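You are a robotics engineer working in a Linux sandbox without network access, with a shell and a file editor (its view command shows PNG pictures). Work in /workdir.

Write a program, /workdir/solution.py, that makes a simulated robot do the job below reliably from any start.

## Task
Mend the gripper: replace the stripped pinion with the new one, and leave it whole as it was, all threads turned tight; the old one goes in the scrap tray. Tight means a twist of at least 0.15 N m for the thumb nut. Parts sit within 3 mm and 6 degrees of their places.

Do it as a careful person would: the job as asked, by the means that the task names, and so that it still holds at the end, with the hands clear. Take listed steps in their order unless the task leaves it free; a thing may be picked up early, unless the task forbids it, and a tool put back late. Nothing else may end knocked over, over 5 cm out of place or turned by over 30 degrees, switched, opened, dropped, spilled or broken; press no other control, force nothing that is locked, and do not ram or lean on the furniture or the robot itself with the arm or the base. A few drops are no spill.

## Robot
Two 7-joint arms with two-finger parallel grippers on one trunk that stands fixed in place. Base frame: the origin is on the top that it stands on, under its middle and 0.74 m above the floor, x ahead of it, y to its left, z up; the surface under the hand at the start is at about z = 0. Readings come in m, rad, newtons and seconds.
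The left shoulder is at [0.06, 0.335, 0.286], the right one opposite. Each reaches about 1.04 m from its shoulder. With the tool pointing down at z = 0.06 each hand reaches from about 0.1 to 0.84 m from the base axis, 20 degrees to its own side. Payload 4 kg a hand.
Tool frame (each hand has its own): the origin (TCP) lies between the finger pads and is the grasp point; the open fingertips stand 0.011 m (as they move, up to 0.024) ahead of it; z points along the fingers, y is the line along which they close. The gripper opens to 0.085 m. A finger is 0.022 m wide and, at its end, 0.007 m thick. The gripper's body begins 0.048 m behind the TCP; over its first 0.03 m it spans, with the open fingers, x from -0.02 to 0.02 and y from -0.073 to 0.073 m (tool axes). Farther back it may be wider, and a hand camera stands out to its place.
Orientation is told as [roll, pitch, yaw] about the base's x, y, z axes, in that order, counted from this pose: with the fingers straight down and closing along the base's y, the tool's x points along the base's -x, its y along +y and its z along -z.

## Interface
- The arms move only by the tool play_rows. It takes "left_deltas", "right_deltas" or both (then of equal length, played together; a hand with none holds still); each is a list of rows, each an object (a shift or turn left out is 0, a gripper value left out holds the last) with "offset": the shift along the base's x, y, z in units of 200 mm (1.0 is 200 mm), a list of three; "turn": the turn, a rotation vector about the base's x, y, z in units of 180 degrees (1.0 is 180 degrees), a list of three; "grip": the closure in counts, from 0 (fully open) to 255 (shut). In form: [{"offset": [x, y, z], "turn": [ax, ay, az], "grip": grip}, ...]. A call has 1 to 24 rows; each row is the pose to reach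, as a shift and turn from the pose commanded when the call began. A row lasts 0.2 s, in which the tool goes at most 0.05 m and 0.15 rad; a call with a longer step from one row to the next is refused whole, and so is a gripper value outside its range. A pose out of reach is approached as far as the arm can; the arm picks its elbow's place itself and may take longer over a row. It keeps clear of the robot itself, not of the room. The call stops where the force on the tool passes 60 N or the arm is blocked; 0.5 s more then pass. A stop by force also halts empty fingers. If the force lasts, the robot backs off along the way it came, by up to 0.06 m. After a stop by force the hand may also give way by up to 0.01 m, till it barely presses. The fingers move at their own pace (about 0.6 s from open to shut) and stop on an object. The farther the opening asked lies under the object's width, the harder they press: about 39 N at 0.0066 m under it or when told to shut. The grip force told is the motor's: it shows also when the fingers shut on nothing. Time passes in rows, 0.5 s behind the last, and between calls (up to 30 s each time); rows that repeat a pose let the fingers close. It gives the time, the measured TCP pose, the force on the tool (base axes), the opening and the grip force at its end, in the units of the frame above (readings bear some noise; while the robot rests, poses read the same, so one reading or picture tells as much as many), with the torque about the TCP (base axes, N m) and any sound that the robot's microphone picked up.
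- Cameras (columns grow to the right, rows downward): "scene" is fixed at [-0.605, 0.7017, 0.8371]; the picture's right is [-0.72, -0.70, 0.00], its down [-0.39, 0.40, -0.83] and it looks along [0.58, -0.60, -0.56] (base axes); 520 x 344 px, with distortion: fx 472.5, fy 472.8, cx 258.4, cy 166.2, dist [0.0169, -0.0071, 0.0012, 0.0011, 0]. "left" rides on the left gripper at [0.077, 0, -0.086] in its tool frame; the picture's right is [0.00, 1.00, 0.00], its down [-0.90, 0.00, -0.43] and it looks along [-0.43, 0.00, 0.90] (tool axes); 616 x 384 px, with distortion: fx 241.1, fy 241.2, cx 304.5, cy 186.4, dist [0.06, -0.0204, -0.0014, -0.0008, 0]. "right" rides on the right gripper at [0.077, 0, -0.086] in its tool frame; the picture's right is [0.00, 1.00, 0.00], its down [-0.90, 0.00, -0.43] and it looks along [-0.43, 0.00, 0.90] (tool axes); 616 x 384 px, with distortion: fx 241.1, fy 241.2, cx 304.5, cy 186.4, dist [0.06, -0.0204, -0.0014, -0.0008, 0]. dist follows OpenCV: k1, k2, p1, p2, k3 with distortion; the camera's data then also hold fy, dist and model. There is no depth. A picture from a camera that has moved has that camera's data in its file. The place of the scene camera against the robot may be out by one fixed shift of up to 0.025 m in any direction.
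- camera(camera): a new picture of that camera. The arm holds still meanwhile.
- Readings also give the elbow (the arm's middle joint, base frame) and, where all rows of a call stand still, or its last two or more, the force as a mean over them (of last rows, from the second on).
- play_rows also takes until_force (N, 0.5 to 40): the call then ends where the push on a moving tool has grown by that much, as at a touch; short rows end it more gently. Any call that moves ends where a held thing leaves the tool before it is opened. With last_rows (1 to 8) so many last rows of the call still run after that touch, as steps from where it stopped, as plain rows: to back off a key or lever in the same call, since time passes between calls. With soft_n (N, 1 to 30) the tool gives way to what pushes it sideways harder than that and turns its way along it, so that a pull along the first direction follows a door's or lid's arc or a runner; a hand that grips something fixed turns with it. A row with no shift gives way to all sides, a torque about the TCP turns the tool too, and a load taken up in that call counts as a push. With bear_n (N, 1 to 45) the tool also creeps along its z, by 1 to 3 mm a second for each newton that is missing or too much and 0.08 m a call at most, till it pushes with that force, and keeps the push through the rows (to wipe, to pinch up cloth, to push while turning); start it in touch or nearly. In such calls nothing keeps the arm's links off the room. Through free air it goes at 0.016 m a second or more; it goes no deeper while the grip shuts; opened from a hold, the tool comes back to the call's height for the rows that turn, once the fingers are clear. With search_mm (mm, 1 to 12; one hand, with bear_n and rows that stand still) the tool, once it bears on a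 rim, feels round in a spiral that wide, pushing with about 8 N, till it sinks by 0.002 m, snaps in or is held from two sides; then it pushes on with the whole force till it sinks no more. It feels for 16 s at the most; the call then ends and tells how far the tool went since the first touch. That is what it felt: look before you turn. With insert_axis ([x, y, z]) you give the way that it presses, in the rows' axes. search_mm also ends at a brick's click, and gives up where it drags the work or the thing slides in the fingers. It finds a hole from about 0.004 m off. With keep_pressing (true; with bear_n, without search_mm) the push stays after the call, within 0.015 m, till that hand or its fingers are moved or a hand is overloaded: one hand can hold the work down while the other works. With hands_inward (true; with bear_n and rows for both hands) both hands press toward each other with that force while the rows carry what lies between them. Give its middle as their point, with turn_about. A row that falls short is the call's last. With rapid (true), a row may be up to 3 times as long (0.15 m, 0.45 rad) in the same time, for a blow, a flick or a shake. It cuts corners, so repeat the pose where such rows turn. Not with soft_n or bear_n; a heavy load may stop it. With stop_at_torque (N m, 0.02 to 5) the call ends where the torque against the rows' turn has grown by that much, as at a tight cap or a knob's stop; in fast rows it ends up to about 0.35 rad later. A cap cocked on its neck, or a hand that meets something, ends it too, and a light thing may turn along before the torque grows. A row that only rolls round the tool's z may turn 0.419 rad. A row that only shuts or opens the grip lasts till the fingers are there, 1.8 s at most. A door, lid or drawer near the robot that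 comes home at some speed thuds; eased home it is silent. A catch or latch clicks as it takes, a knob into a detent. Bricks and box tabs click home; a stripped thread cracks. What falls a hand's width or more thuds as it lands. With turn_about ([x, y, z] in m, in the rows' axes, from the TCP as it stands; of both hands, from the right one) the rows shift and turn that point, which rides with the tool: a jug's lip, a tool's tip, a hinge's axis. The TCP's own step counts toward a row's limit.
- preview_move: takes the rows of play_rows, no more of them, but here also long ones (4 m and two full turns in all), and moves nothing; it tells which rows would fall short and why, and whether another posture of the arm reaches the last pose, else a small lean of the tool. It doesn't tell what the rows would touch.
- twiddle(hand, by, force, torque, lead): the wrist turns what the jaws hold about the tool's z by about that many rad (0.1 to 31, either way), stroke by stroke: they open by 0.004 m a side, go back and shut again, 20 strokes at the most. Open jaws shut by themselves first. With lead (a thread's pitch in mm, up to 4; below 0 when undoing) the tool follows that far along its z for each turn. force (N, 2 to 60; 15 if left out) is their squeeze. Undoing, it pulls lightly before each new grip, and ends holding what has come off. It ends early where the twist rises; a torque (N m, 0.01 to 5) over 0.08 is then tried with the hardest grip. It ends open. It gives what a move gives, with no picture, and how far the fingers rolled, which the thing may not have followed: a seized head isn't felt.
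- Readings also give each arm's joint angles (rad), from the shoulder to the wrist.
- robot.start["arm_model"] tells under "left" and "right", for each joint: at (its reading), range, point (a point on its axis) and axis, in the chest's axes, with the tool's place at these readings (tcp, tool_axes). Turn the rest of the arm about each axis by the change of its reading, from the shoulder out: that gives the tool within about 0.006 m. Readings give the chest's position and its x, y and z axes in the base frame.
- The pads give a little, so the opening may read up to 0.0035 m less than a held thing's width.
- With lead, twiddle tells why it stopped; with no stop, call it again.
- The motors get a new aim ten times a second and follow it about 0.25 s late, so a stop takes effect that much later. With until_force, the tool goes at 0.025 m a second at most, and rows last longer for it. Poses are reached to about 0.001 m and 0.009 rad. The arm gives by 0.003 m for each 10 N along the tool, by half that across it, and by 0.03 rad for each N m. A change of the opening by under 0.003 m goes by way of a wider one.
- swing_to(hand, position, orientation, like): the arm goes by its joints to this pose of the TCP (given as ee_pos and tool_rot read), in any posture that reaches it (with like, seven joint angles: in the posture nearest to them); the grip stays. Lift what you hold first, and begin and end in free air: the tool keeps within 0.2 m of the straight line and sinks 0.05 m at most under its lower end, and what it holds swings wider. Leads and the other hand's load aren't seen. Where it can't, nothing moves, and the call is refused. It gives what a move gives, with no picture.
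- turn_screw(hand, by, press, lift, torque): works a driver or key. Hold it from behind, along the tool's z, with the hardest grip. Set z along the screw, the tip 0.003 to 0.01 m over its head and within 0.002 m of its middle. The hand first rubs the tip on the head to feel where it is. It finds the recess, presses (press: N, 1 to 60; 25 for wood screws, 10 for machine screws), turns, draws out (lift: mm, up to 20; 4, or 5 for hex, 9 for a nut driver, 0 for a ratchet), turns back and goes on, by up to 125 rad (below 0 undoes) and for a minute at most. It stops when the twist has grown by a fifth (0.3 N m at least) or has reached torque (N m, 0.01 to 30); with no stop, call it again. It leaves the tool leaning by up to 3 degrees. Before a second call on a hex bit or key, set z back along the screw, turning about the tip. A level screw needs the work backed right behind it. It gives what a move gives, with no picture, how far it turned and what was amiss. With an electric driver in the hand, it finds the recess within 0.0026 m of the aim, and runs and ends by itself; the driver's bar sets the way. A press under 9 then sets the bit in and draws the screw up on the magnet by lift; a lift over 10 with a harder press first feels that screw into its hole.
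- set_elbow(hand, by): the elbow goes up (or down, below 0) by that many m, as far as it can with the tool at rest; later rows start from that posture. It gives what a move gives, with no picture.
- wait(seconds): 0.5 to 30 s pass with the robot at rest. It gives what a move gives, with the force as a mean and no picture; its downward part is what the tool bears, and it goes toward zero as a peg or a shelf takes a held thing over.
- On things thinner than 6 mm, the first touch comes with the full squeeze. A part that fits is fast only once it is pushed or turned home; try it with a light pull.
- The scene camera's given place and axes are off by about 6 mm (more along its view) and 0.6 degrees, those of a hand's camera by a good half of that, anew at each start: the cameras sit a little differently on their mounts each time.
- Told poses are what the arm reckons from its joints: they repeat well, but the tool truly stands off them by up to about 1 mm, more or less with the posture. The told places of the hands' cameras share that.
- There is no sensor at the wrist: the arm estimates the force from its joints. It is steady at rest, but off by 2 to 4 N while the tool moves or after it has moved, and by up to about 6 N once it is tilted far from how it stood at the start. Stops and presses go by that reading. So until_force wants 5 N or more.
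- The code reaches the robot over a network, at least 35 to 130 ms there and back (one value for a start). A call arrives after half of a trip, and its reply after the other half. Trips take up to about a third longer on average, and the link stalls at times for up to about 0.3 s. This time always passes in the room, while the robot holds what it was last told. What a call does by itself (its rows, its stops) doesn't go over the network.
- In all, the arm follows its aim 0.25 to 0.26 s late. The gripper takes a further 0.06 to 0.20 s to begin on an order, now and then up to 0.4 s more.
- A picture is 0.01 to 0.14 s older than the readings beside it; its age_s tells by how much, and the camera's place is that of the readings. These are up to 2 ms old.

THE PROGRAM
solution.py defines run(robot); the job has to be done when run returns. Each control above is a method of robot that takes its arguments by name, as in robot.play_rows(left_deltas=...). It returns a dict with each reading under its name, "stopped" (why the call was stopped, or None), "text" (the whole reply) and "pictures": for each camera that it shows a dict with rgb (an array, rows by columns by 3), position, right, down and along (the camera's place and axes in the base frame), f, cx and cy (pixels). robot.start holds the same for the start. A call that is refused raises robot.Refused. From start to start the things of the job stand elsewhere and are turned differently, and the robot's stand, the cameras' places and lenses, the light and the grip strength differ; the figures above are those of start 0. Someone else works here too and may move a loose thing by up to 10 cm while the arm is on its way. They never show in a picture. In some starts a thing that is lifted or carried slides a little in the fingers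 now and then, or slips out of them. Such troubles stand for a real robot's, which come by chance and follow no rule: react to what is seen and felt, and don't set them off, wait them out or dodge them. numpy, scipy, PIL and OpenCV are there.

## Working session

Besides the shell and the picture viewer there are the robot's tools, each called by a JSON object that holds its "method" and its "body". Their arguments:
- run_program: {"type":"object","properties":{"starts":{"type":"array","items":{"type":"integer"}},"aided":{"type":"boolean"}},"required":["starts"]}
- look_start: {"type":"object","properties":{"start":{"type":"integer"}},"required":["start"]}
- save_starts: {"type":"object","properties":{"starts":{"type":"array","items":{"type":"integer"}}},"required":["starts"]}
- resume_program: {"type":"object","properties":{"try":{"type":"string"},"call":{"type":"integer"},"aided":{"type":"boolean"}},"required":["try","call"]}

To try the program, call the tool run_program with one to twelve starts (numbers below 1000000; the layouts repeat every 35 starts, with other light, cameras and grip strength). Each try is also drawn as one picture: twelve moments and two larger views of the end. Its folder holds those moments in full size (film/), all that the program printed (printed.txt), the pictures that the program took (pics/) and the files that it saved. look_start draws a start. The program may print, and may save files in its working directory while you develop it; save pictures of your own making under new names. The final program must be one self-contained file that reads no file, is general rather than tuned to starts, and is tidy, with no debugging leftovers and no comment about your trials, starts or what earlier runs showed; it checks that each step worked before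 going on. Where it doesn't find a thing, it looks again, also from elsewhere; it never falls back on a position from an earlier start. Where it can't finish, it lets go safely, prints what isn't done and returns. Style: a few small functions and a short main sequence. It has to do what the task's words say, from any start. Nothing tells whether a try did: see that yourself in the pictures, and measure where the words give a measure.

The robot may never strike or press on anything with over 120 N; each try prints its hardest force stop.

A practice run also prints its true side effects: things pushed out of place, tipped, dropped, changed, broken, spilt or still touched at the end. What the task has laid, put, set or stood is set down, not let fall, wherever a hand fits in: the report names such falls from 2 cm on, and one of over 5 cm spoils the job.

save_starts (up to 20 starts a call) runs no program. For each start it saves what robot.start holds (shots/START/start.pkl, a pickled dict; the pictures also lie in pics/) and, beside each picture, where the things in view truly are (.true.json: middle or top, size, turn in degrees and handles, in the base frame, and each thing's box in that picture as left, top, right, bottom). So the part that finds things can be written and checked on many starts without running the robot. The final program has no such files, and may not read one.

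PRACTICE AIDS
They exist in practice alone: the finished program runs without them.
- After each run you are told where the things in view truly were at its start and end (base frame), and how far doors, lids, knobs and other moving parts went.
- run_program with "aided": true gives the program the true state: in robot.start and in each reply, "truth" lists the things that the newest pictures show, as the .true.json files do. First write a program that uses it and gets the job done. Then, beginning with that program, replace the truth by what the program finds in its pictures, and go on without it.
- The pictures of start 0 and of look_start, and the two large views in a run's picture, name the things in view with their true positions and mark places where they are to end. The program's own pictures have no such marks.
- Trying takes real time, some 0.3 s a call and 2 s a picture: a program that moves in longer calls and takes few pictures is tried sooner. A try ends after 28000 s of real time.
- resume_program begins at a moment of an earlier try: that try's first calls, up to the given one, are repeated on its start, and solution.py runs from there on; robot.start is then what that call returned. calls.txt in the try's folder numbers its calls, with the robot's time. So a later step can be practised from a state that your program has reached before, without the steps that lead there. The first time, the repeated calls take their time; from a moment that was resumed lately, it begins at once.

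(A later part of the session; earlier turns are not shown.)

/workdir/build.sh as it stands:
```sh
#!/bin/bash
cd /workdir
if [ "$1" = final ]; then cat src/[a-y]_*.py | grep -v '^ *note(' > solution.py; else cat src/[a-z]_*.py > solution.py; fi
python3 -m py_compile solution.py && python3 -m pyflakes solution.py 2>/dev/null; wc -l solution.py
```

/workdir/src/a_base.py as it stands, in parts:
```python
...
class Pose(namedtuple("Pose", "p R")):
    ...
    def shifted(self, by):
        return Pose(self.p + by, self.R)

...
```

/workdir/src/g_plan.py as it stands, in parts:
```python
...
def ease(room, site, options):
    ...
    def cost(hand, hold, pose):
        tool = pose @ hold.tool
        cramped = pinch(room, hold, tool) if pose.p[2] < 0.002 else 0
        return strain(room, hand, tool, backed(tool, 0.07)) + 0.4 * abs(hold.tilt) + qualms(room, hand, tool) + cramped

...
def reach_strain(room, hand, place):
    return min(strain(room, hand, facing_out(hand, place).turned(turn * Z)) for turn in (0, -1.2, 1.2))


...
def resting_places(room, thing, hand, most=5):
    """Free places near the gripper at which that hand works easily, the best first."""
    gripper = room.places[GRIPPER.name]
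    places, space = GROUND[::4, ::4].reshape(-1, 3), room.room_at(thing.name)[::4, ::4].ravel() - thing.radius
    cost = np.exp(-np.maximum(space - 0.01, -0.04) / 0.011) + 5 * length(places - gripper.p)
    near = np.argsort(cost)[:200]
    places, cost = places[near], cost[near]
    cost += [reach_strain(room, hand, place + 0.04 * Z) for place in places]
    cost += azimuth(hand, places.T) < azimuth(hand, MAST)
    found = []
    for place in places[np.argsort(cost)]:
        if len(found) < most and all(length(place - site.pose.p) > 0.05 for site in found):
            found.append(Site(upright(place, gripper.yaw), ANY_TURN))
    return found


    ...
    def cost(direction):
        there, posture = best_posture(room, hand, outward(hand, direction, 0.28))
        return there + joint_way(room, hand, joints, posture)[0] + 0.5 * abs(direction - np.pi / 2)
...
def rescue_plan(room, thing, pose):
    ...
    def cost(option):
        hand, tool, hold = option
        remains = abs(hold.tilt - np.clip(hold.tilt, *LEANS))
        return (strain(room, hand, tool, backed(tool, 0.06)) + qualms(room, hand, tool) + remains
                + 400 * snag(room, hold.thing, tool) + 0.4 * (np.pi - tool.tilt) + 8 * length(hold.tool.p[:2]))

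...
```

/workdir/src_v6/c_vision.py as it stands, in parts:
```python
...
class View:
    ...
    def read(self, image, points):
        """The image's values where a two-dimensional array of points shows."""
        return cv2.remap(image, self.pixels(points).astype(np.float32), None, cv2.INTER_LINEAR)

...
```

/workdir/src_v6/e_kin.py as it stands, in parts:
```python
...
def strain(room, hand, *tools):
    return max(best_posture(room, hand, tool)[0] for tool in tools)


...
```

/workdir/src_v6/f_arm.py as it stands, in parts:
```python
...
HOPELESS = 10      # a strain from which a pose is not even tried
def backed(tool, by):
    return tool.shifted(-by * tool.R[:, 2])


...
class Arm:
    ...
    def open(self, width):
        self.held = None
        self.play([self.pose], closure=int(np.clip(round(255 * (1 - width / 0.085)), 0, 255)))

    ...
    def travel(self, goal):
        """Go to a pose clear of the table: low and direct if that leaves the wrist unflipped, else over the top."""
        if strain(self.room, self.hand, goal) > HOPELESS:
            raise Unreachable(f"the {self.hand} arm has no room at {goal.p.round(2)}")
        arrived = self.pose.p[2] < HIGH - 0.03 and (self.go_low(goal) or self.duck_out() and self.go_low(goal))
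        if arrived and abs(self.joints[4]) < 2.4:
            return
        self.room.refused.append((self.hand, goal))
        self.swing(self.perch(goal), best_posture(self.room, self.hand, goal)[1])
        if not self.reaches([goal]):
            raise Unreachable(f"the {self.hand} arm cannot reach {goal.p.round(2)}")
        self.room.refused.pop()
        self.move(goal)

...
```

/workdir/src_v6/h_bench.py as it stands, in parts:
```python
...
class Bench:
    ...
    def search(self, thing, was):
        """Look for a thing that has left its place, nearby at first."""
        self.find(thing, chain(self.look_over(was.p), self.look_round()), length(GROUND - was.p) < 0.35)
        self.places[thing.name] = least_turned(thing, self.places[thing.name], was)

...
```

```bash
cd /workdir && python3 - <<'EOF'
p='src/g_plan.py'; s=open(p).read()
s=s.replace("strain(room, hand, tool, backed(tool, 0.07)) + 0.4 * abs(hold.tilt)","strain(room, hand, tool, backed(tool, 0.09)) + 0.4 * abs(hold.tilt)")
s=s.replace('''    cost += [reach_strain(room, hand, place + 0.04 * Z) for place in places]
''','''    cost += [max(reach_strain(room, hand, place + height * Z) for height in (0.04, 0.14)) for place in places]
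''')
s=s.replace('''    for place in places[np.argsort(cost)]:
''','''    for place in places[np.argsort(cost)[:np.sum(cost < cost.min() + 2)]]:
''')
s=s.replace("strain(room, hand, tool, backed(tool, 0.06)) + qualms","strain(room, hand, tool, backed(tool, 0.03).shifted(0.05 * Z)) + qualms")
open(p,'w').write(s)
p='src/f_arm.py'; s=open(p).read()
s=s.replace('''        if strain(self.room, self.hand, goal) > HOPELESS:
''','''        if strain(self.room, self.hand, goal) > HOPELESS:
            self.room.refused.append((self.hand, goal))
''')
open(p,'w').write(s)
EOF
grep -n -A2 'backed(tool, 0.03).shifted(0.05 \* Z)) + qualms' src/g_plan.py; ./build.sh
```

```text
182:        return (strain(room, hand, tool, backed(tool, 0.03).shifted(0.05 * Z)) + qualms(room, hand, tool) + remains
183-                + 400 * snag(room, hold.thing, tool) + 0.4 * (np.pi - tool.tilt) + 8 * length(hold.tool.p[:2]))
184-
1858 solution.py
```

{"method": "run_program", "body": {"starts": [359,352,353,355], "aided": true}}

```text
start 359: the program ran to its end; ended at 1231 s after 654 calls; force stops 0; side effects: none; picture: runs/047_start359/film.png
truly, at the start (base frame, m): gripper body middle [0.209, -0.223, 0.025], turned -112.0 degrees; short rack finger middle [0.145, -0.218, 0.025], turned -112.0 degrees; long rack finger middle [0.178, -0.189, 0.025], turned -112.0 degrees; new pinion middle [-0.05, -0.495, 0.012], turned 118.0 degrees; window cover middle [0.202, -0.22, 0.036], turned -112.0 degrees; thumb nut middle [0.213, -0.196, 0.047], turned -112.0 degrees; thumb nut middle [0.192, -0.245, 0.047], turned -112.0 degrees; stripped pinion middle [0.202, -0.22, 0.032], turned -112.0 degrees; scrap tray top [0.17, 0.008, 0.004], turned -93.0 degrees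; leaflet middle [0.44, -0.413, 0.133], turned -93.0 degrees; scrap tray middle [0.17, 0.008, 0.015], turned -93.0 degrees; calculator middle [0.483, 0.25, 0.01], turned -98.0 degrees
truly, at the end (base frame, m): gripper body middle [0.211, -0.225, 0.025], turned -112.0 degrees; short rack finger middle [0.148, -0.219, 0.025], turned -112.0 degrees; long rack finger middle [0.18, -0.191, 0.025], turned -112.0 degrees; new pinion middle [0.205, -0.222, 0.032], turned 156.0 degrees; window cover middle [0.205, -0.223, 0.035], turned -112.0 degrees; thumb nut middle [0.215, -0.197, 0.047], turned 174.0 degrees; thumb nut middle [0.194, -0.247, 0.047], turned -171.0 degrees; stripped pinion middle [0.169, 0.007, 0.016], turned -31.0 degrees; scrap tray top [0.17, 0.008, 0.004], turned -93.0 degrees; scrap tray middle [0.17, 0.008, 0.015], turned -93.0 degrees; leaflet middle [0.44, -0.413, 0.133], turned -93.0 degrees
truly, parts that move: stapler arm turns from 0 (shut) to 9 (open) degrees: -0 at the start, -0 to -0 on the way, -0 at the end
The gripper is mended.
t 1230.6 cpu 43

start 352: the program ran to its end; ended at 1110 s after 637 calls; force stops 0; side effects: none; picture: runs/047_start352/film.png
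truly, at the start (base frame, m): gripper body middle [0.279, 0.457, 0.025], turned -179.0 degrees; short rack finger middle [0.259, 0.518, 0.025], turned -179.0 degrees; long rack finger middle [0.298, 0.499, 0.025], turned -179.0 degrees; new pinion middle [0.267, 0.247, 0.012], turned -9.0 degrees; window cover middle [0.279, 0.464, 0.036], turned -179.0 degrees; thumb nut middle [0.306, 0.464, 0.047], turned -179.0 degrees; thumb nut middle [0.252, 0.463, 0.047], turned -179.0 degrees; stripped pinion middle [0.279, 0.464, 0.032], turned -179.0 degrees; scrap tray top [0.601, 0.442, 0.004], turned -103.0 degrees; leaflet middle [0.459, 0.094, 0.133], turned -144.0 degrees; scrap tray middle [0.601, 0.442, 0.015], turned -103.0 degrees
truly, at the end (base frame, m): gripper body middle [0.279, 0.454, 0.025], turned 180.0 degrees; short rack finger middle [0.259, 0.515, 0.025], turned 180.0 degrees; long rack finger middle [0.298, 0.496, 0.025], turned 180.0 degrees; new pinion middle [0.279, 0.46, 0.032], turned -31.0 degrees; window cover middle [0.278, 0.461, 0.035], turned 179.0 degrees; thumb nut middle [0.306, 0.46, 0.047], turned 58.0 degrees; thumb nut middle [0.252, 0.461, 0.047], turned 85.0 degrees; stripped pinion middle [0.602, 0.442, 0.016], turned -150.0 degrees; scrap tray top [0.601, 0.442, 0.004], turned -103.0 degrees; hex key set middle [0.186, -0.314, 0.014], turned 70.0 degrees
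Setback: the new pinion has slid in the fingers
Setback: the new pinion has slid in the fingers
The gripper is mended.
t 1109.9 cpu 49

start 353: the program ran to its end; ended at 1169 s after 617 calls; force stops 0; side effects: none; picture: runs/047_start353/film.png
truly, at the start (base frame, m): gripper body middle [0.37, 0.338, 0.025], turned -116.0 degrees; short rack finger middle [0.306, 0.347, 0.025], turned -116.0 degrees; long rack finger middle [0.341, 0.374, 0.025], turned -116.0 degrees; new pinion middle [0.196, 0.199, 0.012], turned 78.0 degrees; window cover middle [0.364, 0.341, 0.036], turned -116.0 degrees; thumb nut middle [0.375, 0.365, 0.047], turned -116.0 degrees; thumb nut middle [0.352, 0.317, 0.047], turned -116.0 degrees; stripped pinion middle [0.364, 0.341, 0.032], turned -116.0 degrees; scrap tray top [0.445, 0.562, 0.004], turned -128.0 degrees; scrap tray middle [0.445, 0.562, 0.015], turned -128.0 degrees; leaflet middle [0.529, 0.172, 0.133], turned -139.0 degrees
truly, at the end (base frame, m): gripper body middle [0.369, 0.333, 0.025], turned -118.0 degrees; short rack finger middle [0.306, 0.345, 0.025], turned -119.0 degrees; long rack finger middle [0.342, 0.369, 0.025], turned -119.0 degrees; new pinion middle [0.363, 0.336, 0.032], turned 122.0 degrees; window cover middle [0.363, 0.336, 0.035], turned -118.0 degrees; thumb nut middle [0.376, 0.36, 0.047], turned 112.0 degrees; thumb nut middle [0.35, 0.312, 0.047], turned 114.0 degrees; stripped pinion middle [0.445, 0.564, 0.016], turned -180.0 degrees; scrap tray top [0.445, 0.562, 0.004], turned -128.0 degrees; leaflet middle [0.529, 0.172, 0.133], turned -139.0 degrees; hex key set middle [0.186, -0.314, 0.014], turned 70.0 degrees
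Setback: the new pinion slipped out of the fingers
The gripper is mended.
t 1169.3 cpu 58

start 355: the program ran to its end; ended at 1131 s after 589 calls; force stops 0; side effects: none; picture: runs/047_start355/film.png
truly, at the start (base frame, m): gripper body middle [0.177, -0.136, 0.025], turned -65.0 degrees; short rack finger middle [0.13, -0.18, 0.025], turned -65.0 degrees; long rack finger middle [0.131, -0.136, 0.025], turned -65.0 degrees; new pinion middle [0.214, 0.087, 0.012], turned 137.0 degrees; window cover middle [0.171, -0.139, 0.036], turned -65.0 degrees; thumb nut middle [0.159, -0.114, 0.047], turned -65.0 degrees; thumb nut middle [0.182, -0.163, 0.047], turned -65.0 degrees; scrap tray top [0.029, 0.147, 0.004], turned -118.0 degrees; leaflet middle [0.386, -0.018, 0.133], turned -91.0 degrees; hex key set middle [0.504, -0.54, 0.014], turned 115.0 degrees
truly, at the end (base frame, m): gripper body middle [0.178, -0.136, 0.025], turned -64.0 degrees; short rack finger middle [0.131, -0.179, 0.025], turned -65.0 degrees; long rack finger middle [0.132, -0.136, 0.025], turned -65.0 degrees; new pinion middle [0.172, -0.139, 0.032], turned 145.0 degrees; window cover middle [0.171, -0.139, 0.035], turned -65.0 degrees; thumb nut middle [0.16, -0.115, 0.047], turned -149.0 degrees; thumb nut middle [0.183, -0.163, 0.047], turned 143.0 degrees; stripped pinion middle [0.03, 0.148, 0.016], turned 9.0 degrees; scrap tray top [0.029, 0.147, 0.004], turned -118.0 degrees; leaflet middle [0.386, -0.018, 0.133], turned -91.0 degrees
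The gripper is mended.
t 1131.1 cpu 51
```

```bash
cd /workdir; for s in 352 353 355 359; do grep -B5 'SETBACK' runs/047_start$s/log.txt | grep -v ' pic ' | sed -E 's/play_ //; s/, /,/g; s/0\././g; s/ Mz.*e\.[0-9]+//' | cut -c1-140; done
```

```text
  #286 t536.2 l  p[.4739,.4435,.0361] r[.003,.0,-3.105] w.0181 g36 F[-.1,.9,-.3] 
  #287 t537.4 l  p[.4741,.4435,.0962] r[.002,.0,-3.105] w.0181 g36 F[.8,2.3,-2.9] 
  #289 t539.5 l  p[.2788,.463,.0955] r[.002,.004,-3.096] w.0177 g36 F[-.9,1.4,-4.1] 
     in hand [ 1.2 -.3  . ] 6.09
==== SETBACK the new pinion has slid in the fingers t=539.5 cpu=31 fitter=left
--
  #309 t561.8 l  p[.4452,.5569,.0353] r[.003,-.002,-2.744] w.0181 g36 F[.0,.1,-1.5] 
  #310 t563.2 l  p[.4453,.5563,.0958] r[.003,-.002,-2.744] w.0181 g35 F[1.1,2.0,-4.2] 
  #312 t565.2 l  p[.2788,.4633,.096] r[-.002,.006,-3.1] w.0173 g36 F[-1.0,2.4,-4.1] 
     in hand [-.6 -.2 -. ] .23
==== SETBACK the new pinion has slid in the fingers t=565.2 cpu=35 fitter=left
  #270 t546.9 r  p[.1966,.1987,.0655] r[-.002,.002,-1.772] w.0396 g0 F[-1.5,.7,-.5] 
  #271 t548.8 r {'until_force': 6} p[.1968,.1985,.0354] r[-.002,.002,-1.772] w.0396 g0 F[-.3,.9,1.0] 
  #272 t55.0 r  p[.1968,.1985,.0354] r[.002,-.005,-1.772] w.018 g31 F[.6,1.3,.3] 
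  #273 t551.4 r  p[.1966,.1989,.0964] r[.002,-.002,-1.771] w.0172 g0 F[-.5,1.3,-.1] 
  #275 t552.6 r  p[.2191,.1992,.0956] r[.005,-.002,-1.723] w.0 g26 F[-.2,1.3,.1] {'stopped': 'stopped in row 3 (right hand): the held thing 
==== SETBACK the new pinion slipped out of the fingers t=552.6 cpu=33 fitter=left
```

```bash
cd /workdir && cat > t.py <<'EOF'
import re, glob, numpy as np
tot = 0; slipst = 0
for f in sorted(glob.glob('runs/0*_start*/log.txt')):
    s = open(f).read()
    if 'DROP' in s or 'TOSS' in s or 'take off the cover' not in s: continue
    tot += 1; L = s.split('\n'); hits = []
    for i, l in enumerate(L):
        if 'SETBACK' in l and 'slipped out' in l:
            calls = [x for x in L[:i] if re.search(r' t[\d.]+ (play_|swing)', x)]
            t = lambda x: float(re.search(r' t([\d.]+) ', x)[1]); p = lambda x: np.array(eval(re.search(r'p(\[[^]]*\])', x)[1])); w = lambda x: float(re.search(r' w([\d.]+)', x)[1])
            k = len(calls) - 2
            while k > 0 and abs(w(calls[k - 1]) - w(calls[k])) < 0.003: k -= 1
            g = [x for x in L[:i] if 'spot gripper' in x and 'None' not in x][-1]; gp = np.array([float(v) for v in re.findall(r'-> \[ *([-.\de]+) +([-.\de]+)', g)[0]])
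            hits.append(f"{l.split('the ')[1].split(' slipped')[0][:7]} dt{t(calls[-1]) - t(calls[k]):.1f} d{np.hypot(*(p(calls[-1])[:2] - gp)) * 100:.0f}")
    if hits: slipst += 1; print(f[5:-8], '|'.join(hits))
print(slipst, tot)
EOF
python3 t.py
```

```text
024_start23 old pin dt1.9 d0
025_start6 second  dt2.7 d14
029_start23 cover dt3.3 d1
031_start29 cover dt1.9 d17
034_start22 cover dt1.6 d0
034_start27 new pin dt5.3 d21
040_start57 old pin dt12.8 d12|old pin dt1.1 d20|old pin dt1.4 d20|cover dt2.1 d13
040_start63 cover dt7.1 d13
047_start353 new pin dt2.6 d20
9 85
```

```bash
cd /workdir && ./build.sh final; python3 chk.py; rm -rf src_v7; cp -r src src_v7; cp solution.py final_v7.py; md5sum solution.py
```

```text
1762 solution.py
long find_leaflet 28
long push_plan 24
unused def run
[] ':]))\n            return\n    print("The gripper is mended.")\n'
5d1175f979d3b6e5a1a4ce89fa04b317  solution.py
```

{"method": "run_program", "body": {"starts": [712,713,714,715,716,717,718,719,720,721,722,723]}}

```text
start 712: the program ran to its end; ended at 1089 s after 588 calls; force stops 0; side effects: none; picture: runs/048_start712/film.png
truly, at the start (base frame, m): gripper body middle [0.189, -0.079, 0.025], turned 147.0 degrees; short rack finger middle [0.205, -0.017, 0.025], turned 147.0 degrees; long rack finger middle [0.227, -0.054, 0.025], turned 147.0 degrees; new pinion middle [-0.094, 0.016, 0.012], turned -53.0 degrees; window cover middle [0.192, -0.073, 0.036], turned 147.0 degrees; thumb nut middle [0.215, -0.088, 0.047], turned 147.0 degrees; scrap tray top [0.177, -0.388, 0.004], turned 87.0 degrees; scrap tray middle [0.177, -0.388, 0.015], turned 87.0 degrees
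truly, at the end (base frame, m): gripper body middle [0.19, -0.08, 0.025], turned 145.0 degrees; short rack finger middle [0.21, -0.02, 0.025], turned 144.0 degrees; long rack finger middle [0.23, -0.057, 0.025], turned 144.0 degrees; new pinion middle [0.194, -0.075, 0.032], turned -156.0 degrees; window cover middle [0.194, -0.074, 0.035], turned 144.0 degrees; thumb nut middle [0.216, -0.09, 0.047], turned -17.0 degrees; thumb nut middle [0.172, -0.059, 0.047], turned 49.0 degrees; stripped pinion middle [0.177, -0.387, 0.016], turned -135.0 degrees; scrap tray top [0.177, -0.388, 0.004], turned 87.0 degrees
The gripper is mended.

start 713: the program ran to its end; ended at 1359 s after 720 calls; force stops 0; side effects: none; picture: runs/048_start713/film.png
truly, at the start (base frame, m): gripper body middle [0.097, -0.161, 0.025], turned -161.0 degrees; short rack finger middle [0.059, -0.11, 0.025], turned -161.0 degrees; long rack finger middle [0.102, -0.116, 0.025], turned -161.0 degrees; new pinion middle [-0.057, -0.246, 0.012], turned -53.0 degrees; window cover middle [0.095, -0.155, 0.036], turned -161.0 degrees; thumb nut middle [0.121, -0.146, 0.047], turned -161.0 degrees; thumb nut middle [0.07, -0.164, 0.047], turned -161.0 degrees; stripped pinion middle [0.095, -0.155, 0.032], turned -161.0 degrees; scrap tray top [0.091, 0.149, 0.004], turned -69.0 degrees; leaflet middle [0.379, -0.075, 0.133], turned -83.0 degrees; hex key set middle [0.454, -0.69, 0.014], turned 115.0 degrees
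truly, at the end (base frame, m): gripper body middle [0.097, -0.166, 0.025], turned -162.0 degrees; short rack finger middle [0.058, -0.114, 0.025], turned -161.0 degrees; long rack finger middle [0.102, -0.121, 0.025], turned -162.0 degrees; new pinion middle [0.095, -0.16, 0.032], turned -132.0 degrees; window cover middle [0.095, -0.16, 0.035], turned -162.0 degrees; thumb nut middle [0.12, -0.151, 0.047], turned -174.0 degrees; thumb nut middle [0.069, -0.168, 0.047], turned -136.0 degrees; stripped pinion middle [0.091, 0.15, 0.016], turned -92.0 degrees; scrap tray top [0.091, 0.149, 0.004], turned -69.0 degrees; leaflet middle [0.379, -0.075, 0.133], turned -83.0 degrees
The gripper is mended.

start 714: the program ran to its end; ended at 1089 s after 584 calls; force stops 0; side effects: none; picture: runs/048_start714/film.png
truly, at the start (base frame, m): gripper body middle [0.195, -0.023, 0.025], turned -116.0 degrees; short rack finger middle [0.132, -0.014, 0.025], turned -116.0 degrees; long rack finger middle [0.166, 0.013, 0.025], turned -116.0 degrees; new pinion middle [0.021, -0.214, 0.012], turned 42.0 degrees; window cover middle [0.189, -0.02, 0.036], turned -116.0 degrees; thumb nut middle [0.201, 0.005, 0.047], turned -116.0 degrees; thumb nut middle [0.178, -0.044, 0.047], turned -116.0 degrees; stripped pinion middle [0.189, -0.02, 0.032], turned -116.0 degrees; leaflet middle [0.444, -0.023, 0.133], turned -84.0 degrees; scrap tray middle [0.214, 0.259, 0.015], turned -91.0 degrees
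truly, at the end (base frame, m): gripper body middle [0.199, -0.024, 0.025], turned -113.0 degrees; short rack finger middle [0.136, -0.017, 0.025], turned -114.0 degrees; long rack finger middle [0.168, 0.011, 0.025], turned -113.0 degrees; new pinion middle [0.193, -0.021, 0.032], turned 126.0 degrees; window cover middle [0.193, -0.021, 0.035], turned -113.0 degrees; thumb nut middle [0.203, 0.004, 0.047], turned -112.0 degrees; thumb nut middle [0.182, -0.046, 0.047], turned -171.0 degrees; leaflet middle [0.444, -0.023, 0.133], turned -84.0 degrees; scrap tray middle [0.214, 0.259, 0.015], turned -91.0 degrees
The gripper is mended.

start 715: the program ran to its end; ended at 1101 s after 517 calls; force stops 0; side effects: none; picture: runs/048_start715/film.png
truly, at the start (base frame, m): gripper body middle [0.172, -0.093, 0.025], turned -123.0 degrees; short rack finger middle [0.11, -0.077, 0.025], turned -123.0 degrees; long rack finger middle [0.147, -0.054, 0.025], turned -123.0 degrees; new pinion middle [0.068, -0.223, 0.012], turned 31.0 degrees; window cover middle [0.166, -0.09, 0.036], turned -123.0 degrees; thumb nut middle [0.181, -0.067, 0.047], turned -123.0 degrees; thumb nut middle [0.152, -0.112, 0.047], turned -123.0 degrees; stripped pinion middle [0.166, -0.09, 0.032], turned -123.0 degrees; scrap tray top [0.136, 0.105, 0.004], turned 168.0 degrees; hex key set middle [0.504, -0.54, 0.014], turned 115.0 degrees; leaflet middle [0.401, 0.088, 0.133], turned -88.0 degrees
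truly, at the end (base frame, m): gripper body middle [0.189, -0.043, 0.025], turned 65.0 degrees; short rack finger middle [0.251, -0.051, 0.025], turned 64.0 degrees; long rack finger middle [0.218, -0.077, 0.025], turned 65.0 degrees; new pinion middle [0.068, -0.223, 0.012], turned 31.0 degrees; window cover middle [0.195, -0.045, 0.036], turned 65.0 degrees; thumb nut middle [0.184, -0.07, 0.053], turned -89.0 degrees; thumb nut middle [0.206, -0.021, 0.047], turned 66.0 degrees; stripped pinion middle [0.194, -0.045, 0.032], turned 66.0 degrees; scrap tray top [0.136, 0.105, 0.004], turned 168.0 degrees; scrap tray middle [0.136, 0.105, 0.015], turned 168.0 degrees; leaflet middle [0.401, 0.088, 0.133], turned -88.0 degrees
Setback: the first thumb nut does not come off
Setback: the first thumb nut does not come off
Setback: the first thumb nut does not come off
Setback: the first thumb nut does not come off
Setback: the first thumb nut does not come off
Not done: take off the first thumb nut; take off the second thumb nut; take off the cover; put the old pinion in the scrap tray; fit the new pinion; put the cover back; screw the first thumb nut tight; screw the second thumb nut tight; look at the work

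start 716: the program ran to its end; ended at 1131 s after 594 calls; force stops 0; side effects: none; picture: runs/048_start716/film.png
truly, at the start (base frame, m): gripper body middle [0.179, -0.07, 0.025], turned -140.0 degrees; short rack finger middle [0.125, -0.036, 0.025], turned -140.0 degrees; long rack finger middle [0.167, -0.025, 0.025], turned -140.0 degrees; new pinion middle [0.073, -0.202, 0.012], turned 112.0 degrees; window cover middle [0.175, -0.065, 0.036], turned -140.0 degrees; thumb nut middle [0.196, -0.047, 0.047], turned -140.0 degrees; thumb nut middle [0.154, -0.082, 0.047], turned -140.0 degrees; stripped pinion middle [0.175, -0.065, 0.032], turned -140.0 degrees; scrap tray top [0.245, 0.288, 0.004], turned -72.0 degrees; leaflet middle [0.449, -0.052, 0.133], turned -101.0 degrees; scrap tray middle [0.245, 0.288, 0.015], turned -72.0 degrees; hex key set middle [0.504, -0.54, 0.014], turned 115.0 degrees
truly, at the end (base frame, m): gripper body middle [0.18, -0.068, 0.025], turned -141.0 degrees; short rack finger middle [0.128, -0.032, 0.025], turned -142.0 degrees; long rack finger middle [0.17, -0.023, 0.025], turned -141.0 degrees; new pinion middle [0.176, -0.063, 0.032], turned 126.0 degrees; window cover middle [0.177, -0.063, 0.035], turned -141.0 degrees; thumb nut middle [0.197, -0.046, 0.047], turned -141.0 degrees; thumb nut middle [0.155, -0.079, 0.047], turned -162.0 degrees; stripped pinion middle [0.244, 0.289, 0.016], turned 179.0 degrees; scrap tray top [0.245, 0.288, 0.004], turned -72.0 degrees; leaflet middle [0.449, -0.052, 0.133], turned -101.0 degrees
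The gripper is mended.

start 717: the program ran to its end; ended at 1167 s after 605 calls; force stops 0; side effects: none; picture: runs/048_start717/film.png
truly, at the start (base frame, m): gripper body middle [0.226, 0.167, 0.025], turned 86.0 degrees; short rack finger middle [0.288, 0.182, 0.025], turned 86.0 degrees; long rack finger middle [0.266, 0.145, 0.025], turned 86.0 degrees; new pinion middle [0.046, 0.246, 0.012], turned 136.0 degrees; window cover middle [0.233, 0.166, 0.036], turned 86.0 degrees; thumb nut middle [0.231, 0.139, 0.047], turned 86.0 degrees; thumb nut middle [0.234, 0.193, 0.047], turned 86.0 degrees; stripped pinion middle [0.233, 0.166, 0.032], turned 86.0 degrees; scrap tray top [0.136, -0.158, 0.004], turned 110.0 degrees; scrap tray middle [0.136, -0.158, 0.015], turned 110.0 degrees
truly, at the end (base frame, m): gripper body middle [0.225, 0.167, 0.025], turned 84.0 degrees; short rack finger middle [0.287, 0.179, 0.025], turned 84.0 degrees; long rack finger middle [0.264, 0.144, 0.025], turned 84.0 degrees; new pinion middle [0.231, 0.166, 0.032], turned -156.0 degrees; window cover middle [0.231, 0.166, 0.035], turned 85.0 degrees; thumb nut middle [0.228, 0.139, 0.047], turned 8.0 degrees; thumb nut middle [0.234, 0.193, 0.047], turned 10.0 degrees; stripped pinion middle [0.136, -0.158, 0.016], turned 90.0 degrees; scrap tray top [0.136, -0.158, 0.004], turned 110.0 degrees
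The gripper is mended.

start 718: the program ran to its end; ended at 1098 s after 587 calls; force stops 0; side effects: none; picture: runs/048_start718/film.png
truly, at the start (base frame, m): gripper body middle [0.178, -0.168, 0.025], turned -65.0 degrees; short rack finger middle [0.131, -0.211, 0.025], turned -65.0 degrees; long rack finger middle [0.132, -0.168, 0.025], turned -65.0 degrees; new pinion middle [0.208, -0.394, 0.012], turned -127.0 degrees; window cover middle [0.172, -0.171, 0.036], turned -65.0 degrees; thumb nut middle [0.161, -0.146, 0.047], turned -65.0 degrees; thumb nut middle [0.183, -0.195, 0.047], turned -65.0 degrees; scrap tray top [0.151, 0.077, 0.004], turned -82.0 degrees; leaflet middle [0.47, -0.184, 0.133], turned -84.0 degrees; scrap tray middle [0.151, 0.077, 0.015], turned -82.0 degrees; hex key set middle [0.504, -0.74, 0.014], turned 115.0 degrees
truly, at the end (base frame, m): gripper body middle [0.178, -0.168, 0.025], turned -67.0 degrees; short rack finger middle [0.129, -0.209, 0.025], turned -67.0 degrees; long rack finger middle [0.132, -0.166, 0.025], turned -67.0 degrees; new pinion middle [0.172, -0.171, 0.032], turned -67.0 degrees; window cover middle [0.171, -0.171, 0.035], turned -67.0 degrees; thumb nut middle [0.161, -0.146, 0.047], turned -159.0 degrees; thumb nut middle [0.182, -0.196, 0.047], turned -175.0 degrees; stripped pinion middle [0.15, 0.076, 0.016], turned -30.0 degrees; scrap tray top [0.151, 0.077, 0.004], turned -82.0 degrees; leaflet middle [0.47, -0.184, 0.133], turned -84.0 degrees; scrap tray middle [0.151, 0.077, 0.015], turned -82.0 degrees
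Setback: the new pinion has slid in the fingers
The gripper is mended.

start 719: the program ran to its end; ended at 1125 s after 590 calls; force stops 0; side effects: none; picture: runs/048_start719/film.png
truly, at the start (base frame, m): gripper body middle [0.211, -0.135, 0.025], turned -47.0 degrees; short rack finger middle [0.179, -0.19, 0.025], turned -47.0 degrees; long rack finger middle [0.167, -0.149, 0.025], turned -47.0 degrees; new pinion middle [0.029, -0.131, 0.012], turned -6.0 degrees; window cover middle [0.206, -0.139, 0.036], turned -47.0 degrees; thumb nut middle [0.188, -0.119, 0.047], turned -47.0 degrees; thumb nut middle [0.225, -0.159, 0.047], turned -47.0 degrees; stripped pinion middle [0.206, -0.139, 0.032], turned -47.0 degrees; scrap tray top [0.191, 0.215, 0.004], turned -124.0 degrees; leaflet middle [0.463, -0.058, 0.133], turned -87.0 degrees; hex key set middle [0.504, -0.64, 0.014], turned 115.0 degrees
truly, at the end (base frame, m): gripper body middle [0.214, -0.134, 0.025], turned -49.0 degrees; short rack finger middle [0.182, -0.188, 0.025], turned -49.0 degrees; long rack finger middle [0.171, -0.147, 0.025], turned -49.0 degrees; new pinion middle [0.209, -0.138, 0.032], turned 70.0 degrees; window cover middle [0.21, -0.139, 0.035], turned -49.0 degrees; thumb nut middle [0.191, -0.118, 0.047], turned 148.0 degrees; thumb nut middle [0.227, -0.159, 0.047], turned 174.0 degrees; stripped pinion middle [0.192, 0.215, 0.016], turned -59.0 degrees; scrap tray top [0.191, 0.215, 0.004], turned -124.0 degrees; leaflet middle [0.463, -0.058, 0.133], turned -87.0 degrees
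The gripper is mended.

start 720: the program ran to its end; ended at 1237 s after 653 calls; force stops 0; side effects: none; picture: runs/048_start720/film.png
truly, at the start (base frame, m): gripper body middle [0.133, -0.156, 0.025], turned -54.0 degrees; short rack finger middle [0.095, -0.207, 0.025], turned -54.0 degrees; long rack finger middle [0.088, -0.164, 0.025], turned -54.0 degrees; new pinion middle [-0.022, -0.137, 0.012], turned 78.0 degrees; window cover middle [0.128, -0.159, 0.036], turned -54.0 degrees; thumb nut middle [0.112, -0.138, 0.047], turned -54.0 degrees; thumb nut middle [0.144, -0.181, 0.047], turned -54.0 degrees; stripped pinion middle [0.128, -0.159, 0.032], turned -54.0 degrees; leaflet middle [0.341, -0.185, 0.133], turned -88.0 degrees; hex key set middle [0.454, -0.69, 0.014], turned 115.0 degrees
truly, at the end (base frame, m): gripper body middle [0.135, -0.152, 0.025], turned -54.0 degrees; short rack finger middle [0.098, -0.203, 0.025], turned -54.0 degrees; long rack finger middle [0.09, -0.161, 0.025], turned -54.0 degrees; new pinion middle [0.13, -0.156, 0.032], turned -174.0 degrees; window cover middle [0.129, -0.155, 0.035], turned -54.0 degrees; thumb nut middle [0.114, -0.134, 0.047], turned 171.0 degrees; thumb nut middle [0.146, -0.178, 0.047], turned -106.0 degrees; stripped pinion middle [0.018, 0.149, 0.016], turned -60.0 degrees; scrap tray top [0.018, 0.148, 0.004], turned -103.0 degrees; leaflet middle [0.341, -0.185, 0.133], turned -88.0 degrees
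The gripper is mended.

start 721: the program ran to its end; ended at 1159 s after 634 calls; force stops 0; side effects: none; picture: runs/048_start721/film.png
truly, at the start (base frame, m): gripper body middle [0.158, 0.167, 0.025], turned 95.0 degrees; short rack finger middle [0.217, 0.191, 0.025], turned 95.0 degrees; long rack finger middle [0.201, 0.15, 0.025], turned 95.0 degrees; new pinion middle [0.012, 0.1, 0.012], turned 61.0 degrees; window cover middle [0.164, 0.167, 0.036], turned 95.0 degrees; thumb nut middle [0.166, 0.14, 0.047], turned 95.0 degrees; thumb nut middle [0.162, 0.194, 0.047], turned 95.0 degrees; stripped pinion middle [0.164, 0.167, 0.032], turned 95.0 degrees; scrap tray top [0.164, -0.095, 0.004], turned 85.0 degrees; scrap tray middle [0.164, -0.095, 0.015], turned 85.0 degrees
truly, at the end (base frame, m): gripper body middle [0.157, 0.165, 0.025], turned 96.0 degrees; short rack finger middle [0.215, 0.192, 0.025], turned 97.0 degrees; long rack finger middle [0.2, 0.151, 0.025], turned 96.0 degrees; new pinion middle [0.163, 0.166, 0.032], turned 64.0 degrees; window cover middle [0.163, 0.165, 0.035], turned 96.0 degrees; thumb nut middle [0.166, 0.139, 0.047], turned 16.0 degrees; thumb nut middle [0.16, 0.193, 0.047], turned -77.0 degrees; stripped pinion middle [0.162, -0.094, 0.016], turned 15.0 degrees; scrap tray top [0.164, -0.095, 0.004], turned 85.0 degrees; scrap tray middle [0.164, -0.095, 0.015], turned 85.0 degrees
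Setback: the new pinion has slid in the fingers
The gripper is mended.

start 722: the program ran to its end; ended at 1256 s after 674 calls; force stops 0; side effects: none; picture: runs/048_start722/film.png
truly, at the start (base frame, m): gripper body middle [0.132, -0.148, 0.025], turned -100.0 degrees; short rack finger middle [0.069, -0.157, 0.025], turned -100.0 degrees; long rack finger middle [0.094, -0.122, 0.025], turned -100.0 degrees; new pinion middle [0.279, -0.244, 0.012], turned 178.0 degrees; window cover middle [0.126, -0.147, 0.036], turned -100.0 degrees; thumb nut middle [0.13, -0.12, 0.047], turned -100.0 degrees; thumb nut middle [0.121, -0.173, 0.047], turned -100.0 degrees; stripped pinion middle [0.126, -0.147, 0.032], turned -100.0 degrees; scrap tray top [0.22, 0.179, 0.004], turned -83.0 degrees; leaflet middle [0.437, -0.094, 0.133], turned -82.0 degrees; hex key set middle [0.504, -0.64, 0.014], turned 115.0 degrees
truly, at the end (base frame, m): gripper body middle [0.131, -0.149, 0.025], turned -102.0 degrees; short rack finger middle [0.068, -0.156, 0.025], turned -102.0 degrees; long rack finger middle [0.094, -0.122, 0.025], turned -101.0 degrees; new pinion middle [0.125, -0.148, 0.032], turned -161.0 degrees; window cover middle [0.125, -0.148, 0.035], turned -102.0 degrees; thumb nut middle [0.13, -0.121, 0.047], turned -165.0 degrees; thumb nut middle [0.119, -0.174, 0.047], turned -119.0 degrees; stripped pinion middle [0.219, 0.179, 0.016], turned -72.0 degrees; scrap tray top [0.22, 0.179, 0.004], turned -83.0 degrees; leaflet middle [0.437, -0.094, 0.133], turned -82.0 degrees
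Setback: the cover slipped out of the fingers
The gripper is mended.

start 723: the program ran to its end; ended at 1115 s after 609 calls; force stops 0; side effects: none; picture: runs/048_start723/film.png
truly, at the start (base frame, m): gripper body middle [0.242, -0.175, 0.025], turned 89.0 degrees; short rack finger middle [0.303, -0.157, 0.025], turned 89.0 degrees; long rack finger middle [0.283, -0.196, 0.025], turned 89.0 degrees; new pinion middle [0.171, -0.317, 0.012], turned 51.0 degrees; window cover middle [0.249, -0.175, 0.036], turned 89.0 degrees; thumb nut middle [0.248, -0.202, 0.047], turned 89.0 degrees; thumb nut middle [0.249, -0.148, 0.047], turned 89.0 degrees; stripped pinion middle [0.249, -0.175, 0.032], turned 89.0 degrees; scrap tray top [0.323, -0.42, 0.004], turned 112.0 degrees; scrap tray middle [0.323, -0.42, 0.015], turned 112.0 degrees
truly, at the end (base frame, m): gripper body middle [0.241, -0.175, 0.025], turned 91.0 degrees; short rack finger middle [0.301, -0.154, 0.025], turned 91.0 degrees; long rack finger middle [0.283, -0.192, 0.025], turned 91.0 degrees; new pinion middle [0.247, -0.174, 0.032], turned 31.0 degrees; window cover middle [0.248, -0.174, 0.035], turned 91.0 degrees; thumb nut middle [0.248, -0.201, 0.047], turned -73.0 degrees; thumb nut middle [0.247, -0.147, 0.047], turned 41.0 degrees; stripped pinion middle [0.323, -0.42, 0.016], turned 0.0 degrees; scrap tray top [0.323, -0.42, 0.004], turned 112.0 degrees
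The gripper is mended.
```

View /workdir/runs/048_start715/film.png

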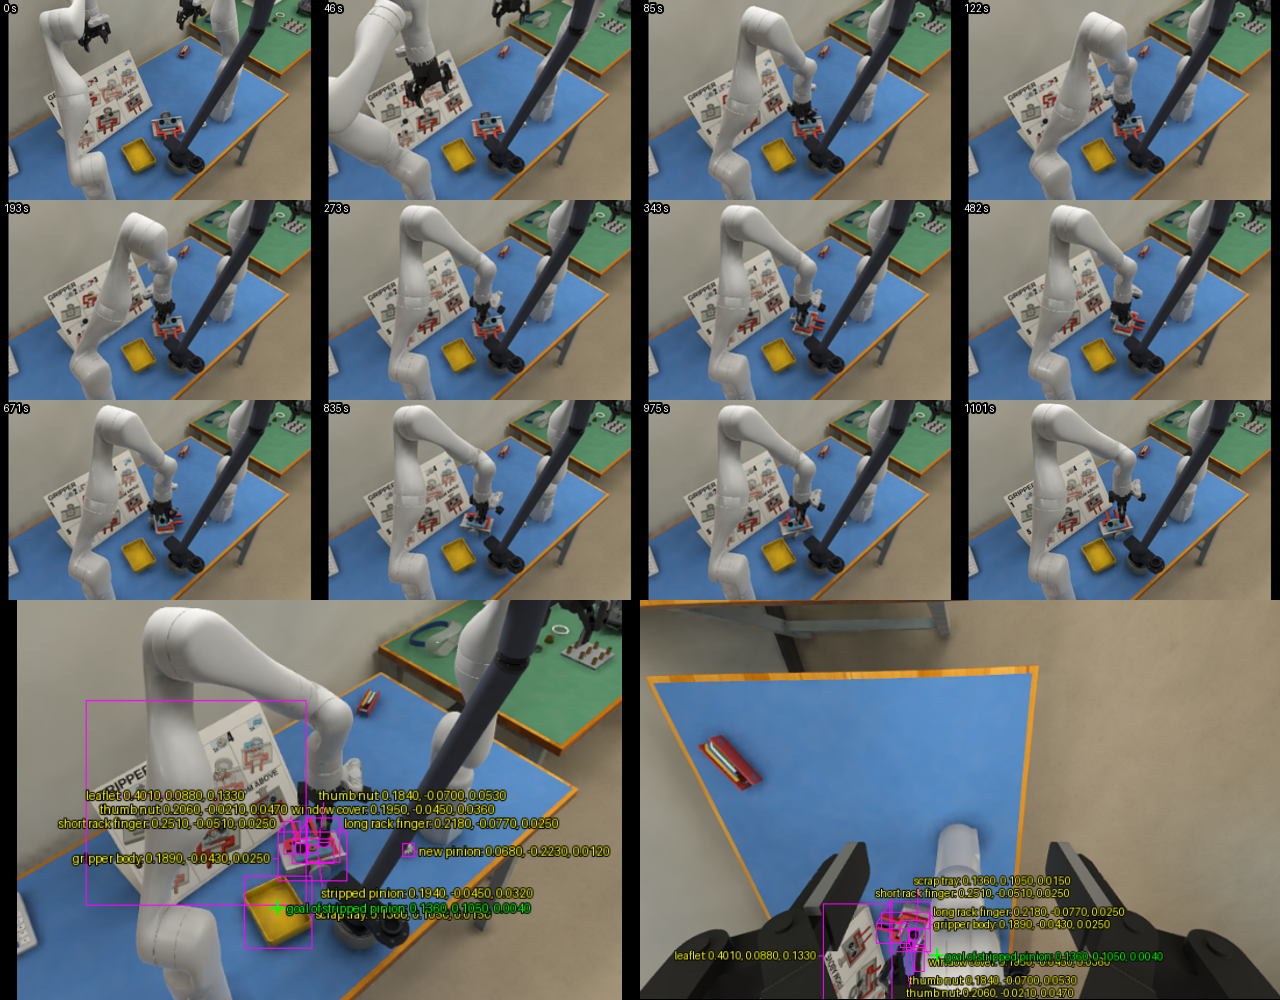

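```bash
cd /workdir && ls runs/048_start715/pics | grep png | tr '\n' ' ' | cut -c1-700; sed -n '20,40p' runs/048_start715/calls.txt | tr '\n' ';'; ./build.sh
```

```text
000_left.png 000_right.png 000_scene.png 001_left.png 002_right.png 003_scene.png 008_left.png 011_right.png 013_left.png 016_right.png 017_scene.png 027_left.png 031_left.png 139_left.png 146_left.png 150_left.png 247_left.png 254_left.png 257_left.png 261_left.png 355_left.png 362_left.png 365_left.png 369_left.png 461_left.png 468_left.png 471_left.png 475_left.png 566_left.png 
20 60.9 s play_rows;21 61.0 s camera;22 62.5 s play_rows;23 62.6 s preview_move;24 63.4 s play_rows;25 63.5 s camera;26 65.5 s play_rows;27 66.6 s play_rows;28 67.4 s play_rows;29 68.4 s play_rows;30 73.6 s play_rows;31 75.5 s play_rows;32 76.3 s play_rows;33 78.1 s play_rows;34 78.9 s play_rows;35 79.9 s play_rows;36 85.2 s play_rows;37 86.8 s play_rows;38 89.1 s play_rows;39 89.9 s play_rows;40 90.9 s play_rows;1858 solution.py
```

{"method": "run_program", "body": {"starts": [715], "aided": true}}

```text
start 715: the program ran to its end; ended at 1080 s after 517 calls; force stops 0; side effects: none; picture: runs/049_start715/film.png
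truly, at the start (base frame, m): gripper body middle [0.172, -0.093, 0.025], turned -123.0 degrees; short rack finger middle [0.11, -0.077, 0.025], turned -123.0 degrees; long rack finger middle [0.147, -0.054, 0.025], turned -123.0 degrees; new pinion middle [0.068, -0.223, 0.012], turned 31.0 degrees; window cover middle [0.166, -0.09, 0.036], turned -123.0 degrees; thumb nut middle [0.181, -0.067, 0.047], turned -123.0 degrees; thumb nut middle [0.152, -0.112, 0.047], turned -123.0 degrees; stripped pinion middle [0.166, -0.09, 0.032], turned -123.0 degrees; scrap tray top [0.136, 0.105, 0.004], turned 168.0 degrees; hex key set middle [0.504, -0.54, 0.014], turned 115.0 degrees; leaflet middle [0.401, 0.088, 0.133], turned -88.0 degrees
truly, at the end (base frame, m): gripper body middle [0.207, -0.058, 0.025], turned 18.0 degrees; short rack finger middle [0.242, -0.111, 0.025], turned 15.0 degrees; long rack finger middle [0.201, -0.103, 0.025], turned 18.0 degrees; new pinion middle [0.068, -0.223, 0.012], turned 31.0 degrees; window cover middle [0.209, -0.064, 0.036], turned 18.0 degrees; thumb nut middle [0.183, -0.072, 0.053], turned -76.0 degrees; thumb nut middle [0.235, -0.056, 0.047], turned 18.0 degrees; stripped pinion middle [0.209, -0.064, 0.032], turned 16.0 degrees; scrap tray top [0.136, 0.105, 0.004], turned 168.0 degrees; scrap tray middle [0.136, 0.105, 0.015], turned 168.0 degrees; leaflet middle [0.401, 0.088, 0.133], turned -88.0 degrees
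Setback: the first thumb nut does not come off
Setback: the first thumb nut does not come off
Setback: the first thumb nut does not come off
Setback: the first thumb nut does not come off
Setback: the first thumb nut does not come off
Not done: take off the first thumb nut; take off the second thumb nut; take off the cover; put the old pinion in the scrap tray; fit the new pinion; put the cover back; screw the first thumb nut tight; screw the second thumb nut tight; look at the work
t 1079.9 cpu 18
```

```bash
cd /workdir && sed -n '/take off the first/,$p' runs/049_start715/log.txt | grep -E 'pic|bear_n|SETBACK|spot' | sed -E 's/short ra.*(thumb nu.*thumb nu[^s]*).*/\1/; s/play_ //; s/, /,/g; s/0\././g; s/np.float64//' | cut -c1-150 | head -20; sed -n '/take off the first/,/SETBACK/p' runs/049_start715/log.txt | grep -E 'play_' | sed -E 's/play_ //; s/, /,/g; s/0\././g; s/ q .*//' | awk 'NR>6' | awk '{n=NR} NR<14 || NR%10==0 || NR>100' | cut -c1-120
```

```text
  #21 pic left gripper [.172,-.093,.025] y-123 thumb nu[.181,-.067,.047] y-123 thumb nu[.152,-.112,.047] y-123 
     spot gripper [ .1713 -.0861  .    ] -> [ .1655 -.0914  .    ] -122.7
  #25 pic left gripper [.172,-.093,.025] y-123 thumb nu[.181,-.067,.047] y-123 thumb nu[.152,-.112,.047] y-123 
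  #30 t66.5 l {'bear_n': (8.719999999999999)} p[.1809,-.0686,.0698] r[.002,.002,1.547] w.0241 g35 F[-.2,2.3,7.9] Mz-.12 q [.2 .6 .2] e.63 
  #112 pic left gripper [.172,-.094,.025] y-122 thumb nu[.18,-.068,.065] y118 thumb nu[.152,-.114,.047] y-122 
==== SETBACK the first thumb nut does not come off t=257.6 cpu=14 fitter=left
  #119 pic left gripper [.172,-.094,.025] y-122 thumb nu[.181,-.068,.053] y118 thumb nu[.152,-.114,.047] y-122 
     spot gripper [ .1655 -.0914  .    ] -> [ .1659 -.093   .    ] -122.0
  #123 pic left gripper [.172,-.094,.025] y-122 thumb nu[.181,-.068,.053] y118 thumb nu[.152,-.114,.047] y-122 
  #128 t272.5 l {'bear_n': (8.4)} p[.1809,-.0717,.0646] r[.002,.0,1.557] w.0238 g35 F[-.6,.4,8.3] Mz-.24 q [.2 .6 .2] e.63 
  #210 pic left gripper [.197,-.092,.025] y-67 thumb nu[.18,-.07,.066] y-86 thumb nu[.202,-.119,.047] y-67 
==== SETBACK the first thumb nut does not come off t=46.6 cpu=15 fitter=left
  #217 pic left gripper [.197,-.092,.025] y-67 thumb nu[.18,-.07,.053] y-85 thumb nu[.202,-.119,.047] y-67 
     spot gripper [ .1659 -.093   .    ] -> [ .1908 -.0962  .    ] -66.7
  #220 pic left gripper [.197,-.092,.025] y-67 thumb nu[.18,-.07,.053] y-85 thumb nu[.202,-.119,.047] y-67 
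     spot gripper [ .1908 -.0962  .    ] -> [ .1914 -.0959  .    ] -66.8
  #224 pic left gripper [.197,-.092,.025] y-67 thumb nu[.18,-.07,.053] y-85 thumb nu[.202,-.119,.047] y-67 
  #229 t479.0 l {'bear_n': (8.4)} p[.1827,-.0719,.0652] r[-.002,.005,2.519] w.0231 g35 F[1.0,1.2,6.3] Mz-.33 q [-.   .6 -.6] e.63 
  #311 pic left gripper [.202,-.088,.025] y-52 thumb nu[.181,-.071,.066] y23 thumb nu[.214,-.113,.047] y-52 
==== SETBACK the first thumb nut does not come off t=667.1 cpu=16 fitter=left
  #29 t61.4 l  p[.1799,-.0683,.0695] r[.0,.0,.447] w.0241 g35 F[-1.0,1.6,1.0] Mz.01
  #30 t66.5 l {'bear_n': np.float64(8.719999999999999)} p[.1809,-.0686,.0698] r[.002,.002,1.547] w.0241 g35 F[-.2,2.3,7.
  #31 t67.9 l  p[.1809,-.0687,.0698] r[.002,.002,1.547] w.037 g0 F[-.4,-.6,1.0] Mz-.1
  #32 t68.7 l  p[.1804,-.0686,.0763] r[.0,.002,1.547] w.037 g0 F[.1,-.5,-.4] Mz-.07
  #33 t7.6 l  p[.1801,-.0685,.0762] r[.004,.0,.592] w.037 g0 F[-1.0,-1.2,.7] Mz.0
  #34 t71.4 l  p[.1795,-.0687,.0696] r[.003,.0,.593] w.037 g0 F[-.8,-1.5,1.2] Mz.04
  #35 t72.6 l  p[.1799,-.069,.0698] r[.002,.0,.595] w.0241 g35 F[.3,-1.9,1.2] Mz.02
  #36 t78.0 l  p[.1806,-.0679,.0699] r[-.002,-.004,2.168] w.0241 g34 F[1.5,1.2,.0] Mz-.02
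  #37 t78.9 l  p[.1801,-.0685,.0698] r[-.002,-.004,2.168] w.0356 g0 F[-.5,-.3,.1] Mz.0
  #38 t81.3 l  p[.18,-.0681,.0696] r[-.002,-.005,.593] w.0356 g0 F[.2,-1.5,.3] Mz.01
  #39 t82.1 l  p[.1799,-.0682,.0695] r[.0,-.005,.597] w.0356 g0 F[.4,-1.3,.1] Mz.01
  #40 t83.3 l  p[.18,-.0676,.0695] r[.0,.003,.598] w.0241 g35 F[.0,2.1,.3] Mz-.1
  #41 t88.7 l  p[.1805,-.0675,.0698] r[.0,.002,-2.881] w.0238 g35 F[1.0,3.7,1.1] Mz-.1
  #48 t106.7 l  p[.1795,-.0696,.0706] r[.0,.002,.586] w.0356 g0 F[-1.0,-.2,1.0] Mz.01
  #58 t131.7 l  p[.1801,-.0693,.071] r[.0,-.002,.59] w.037 g0 F[.3,-.5,.6] Mz.0
  #68 t155.6 l  p[.1806,-.069,.0725] r[.0,.004,.593] w.0363 g0 F[.1,.4,.2] Mz.03
  #78 t18.0 l  p[.1805,-.0685,.0732] r[.002,-.003,.588] w.0363 g0 F[-.1,-.8,-1.0] Mz-.03
  #88 t204.3 l  p[.1804,-.0687,.0742] r[.002,.0,.592] w.036 g0 F[.6,-.6,.7] Mz.04
  #98 t228.3 l  p[.1796,-.0684,.0752] r[.0,.0,.586] w.0363 g0 F[-.4,-.4,1.1] Mz.02
  #108 t251.6 l  p[.1802,-.0682,.0761] r[-.004,.004,.998] w.0363 g0 F[.9,-.7,.1] Mz-.03
```

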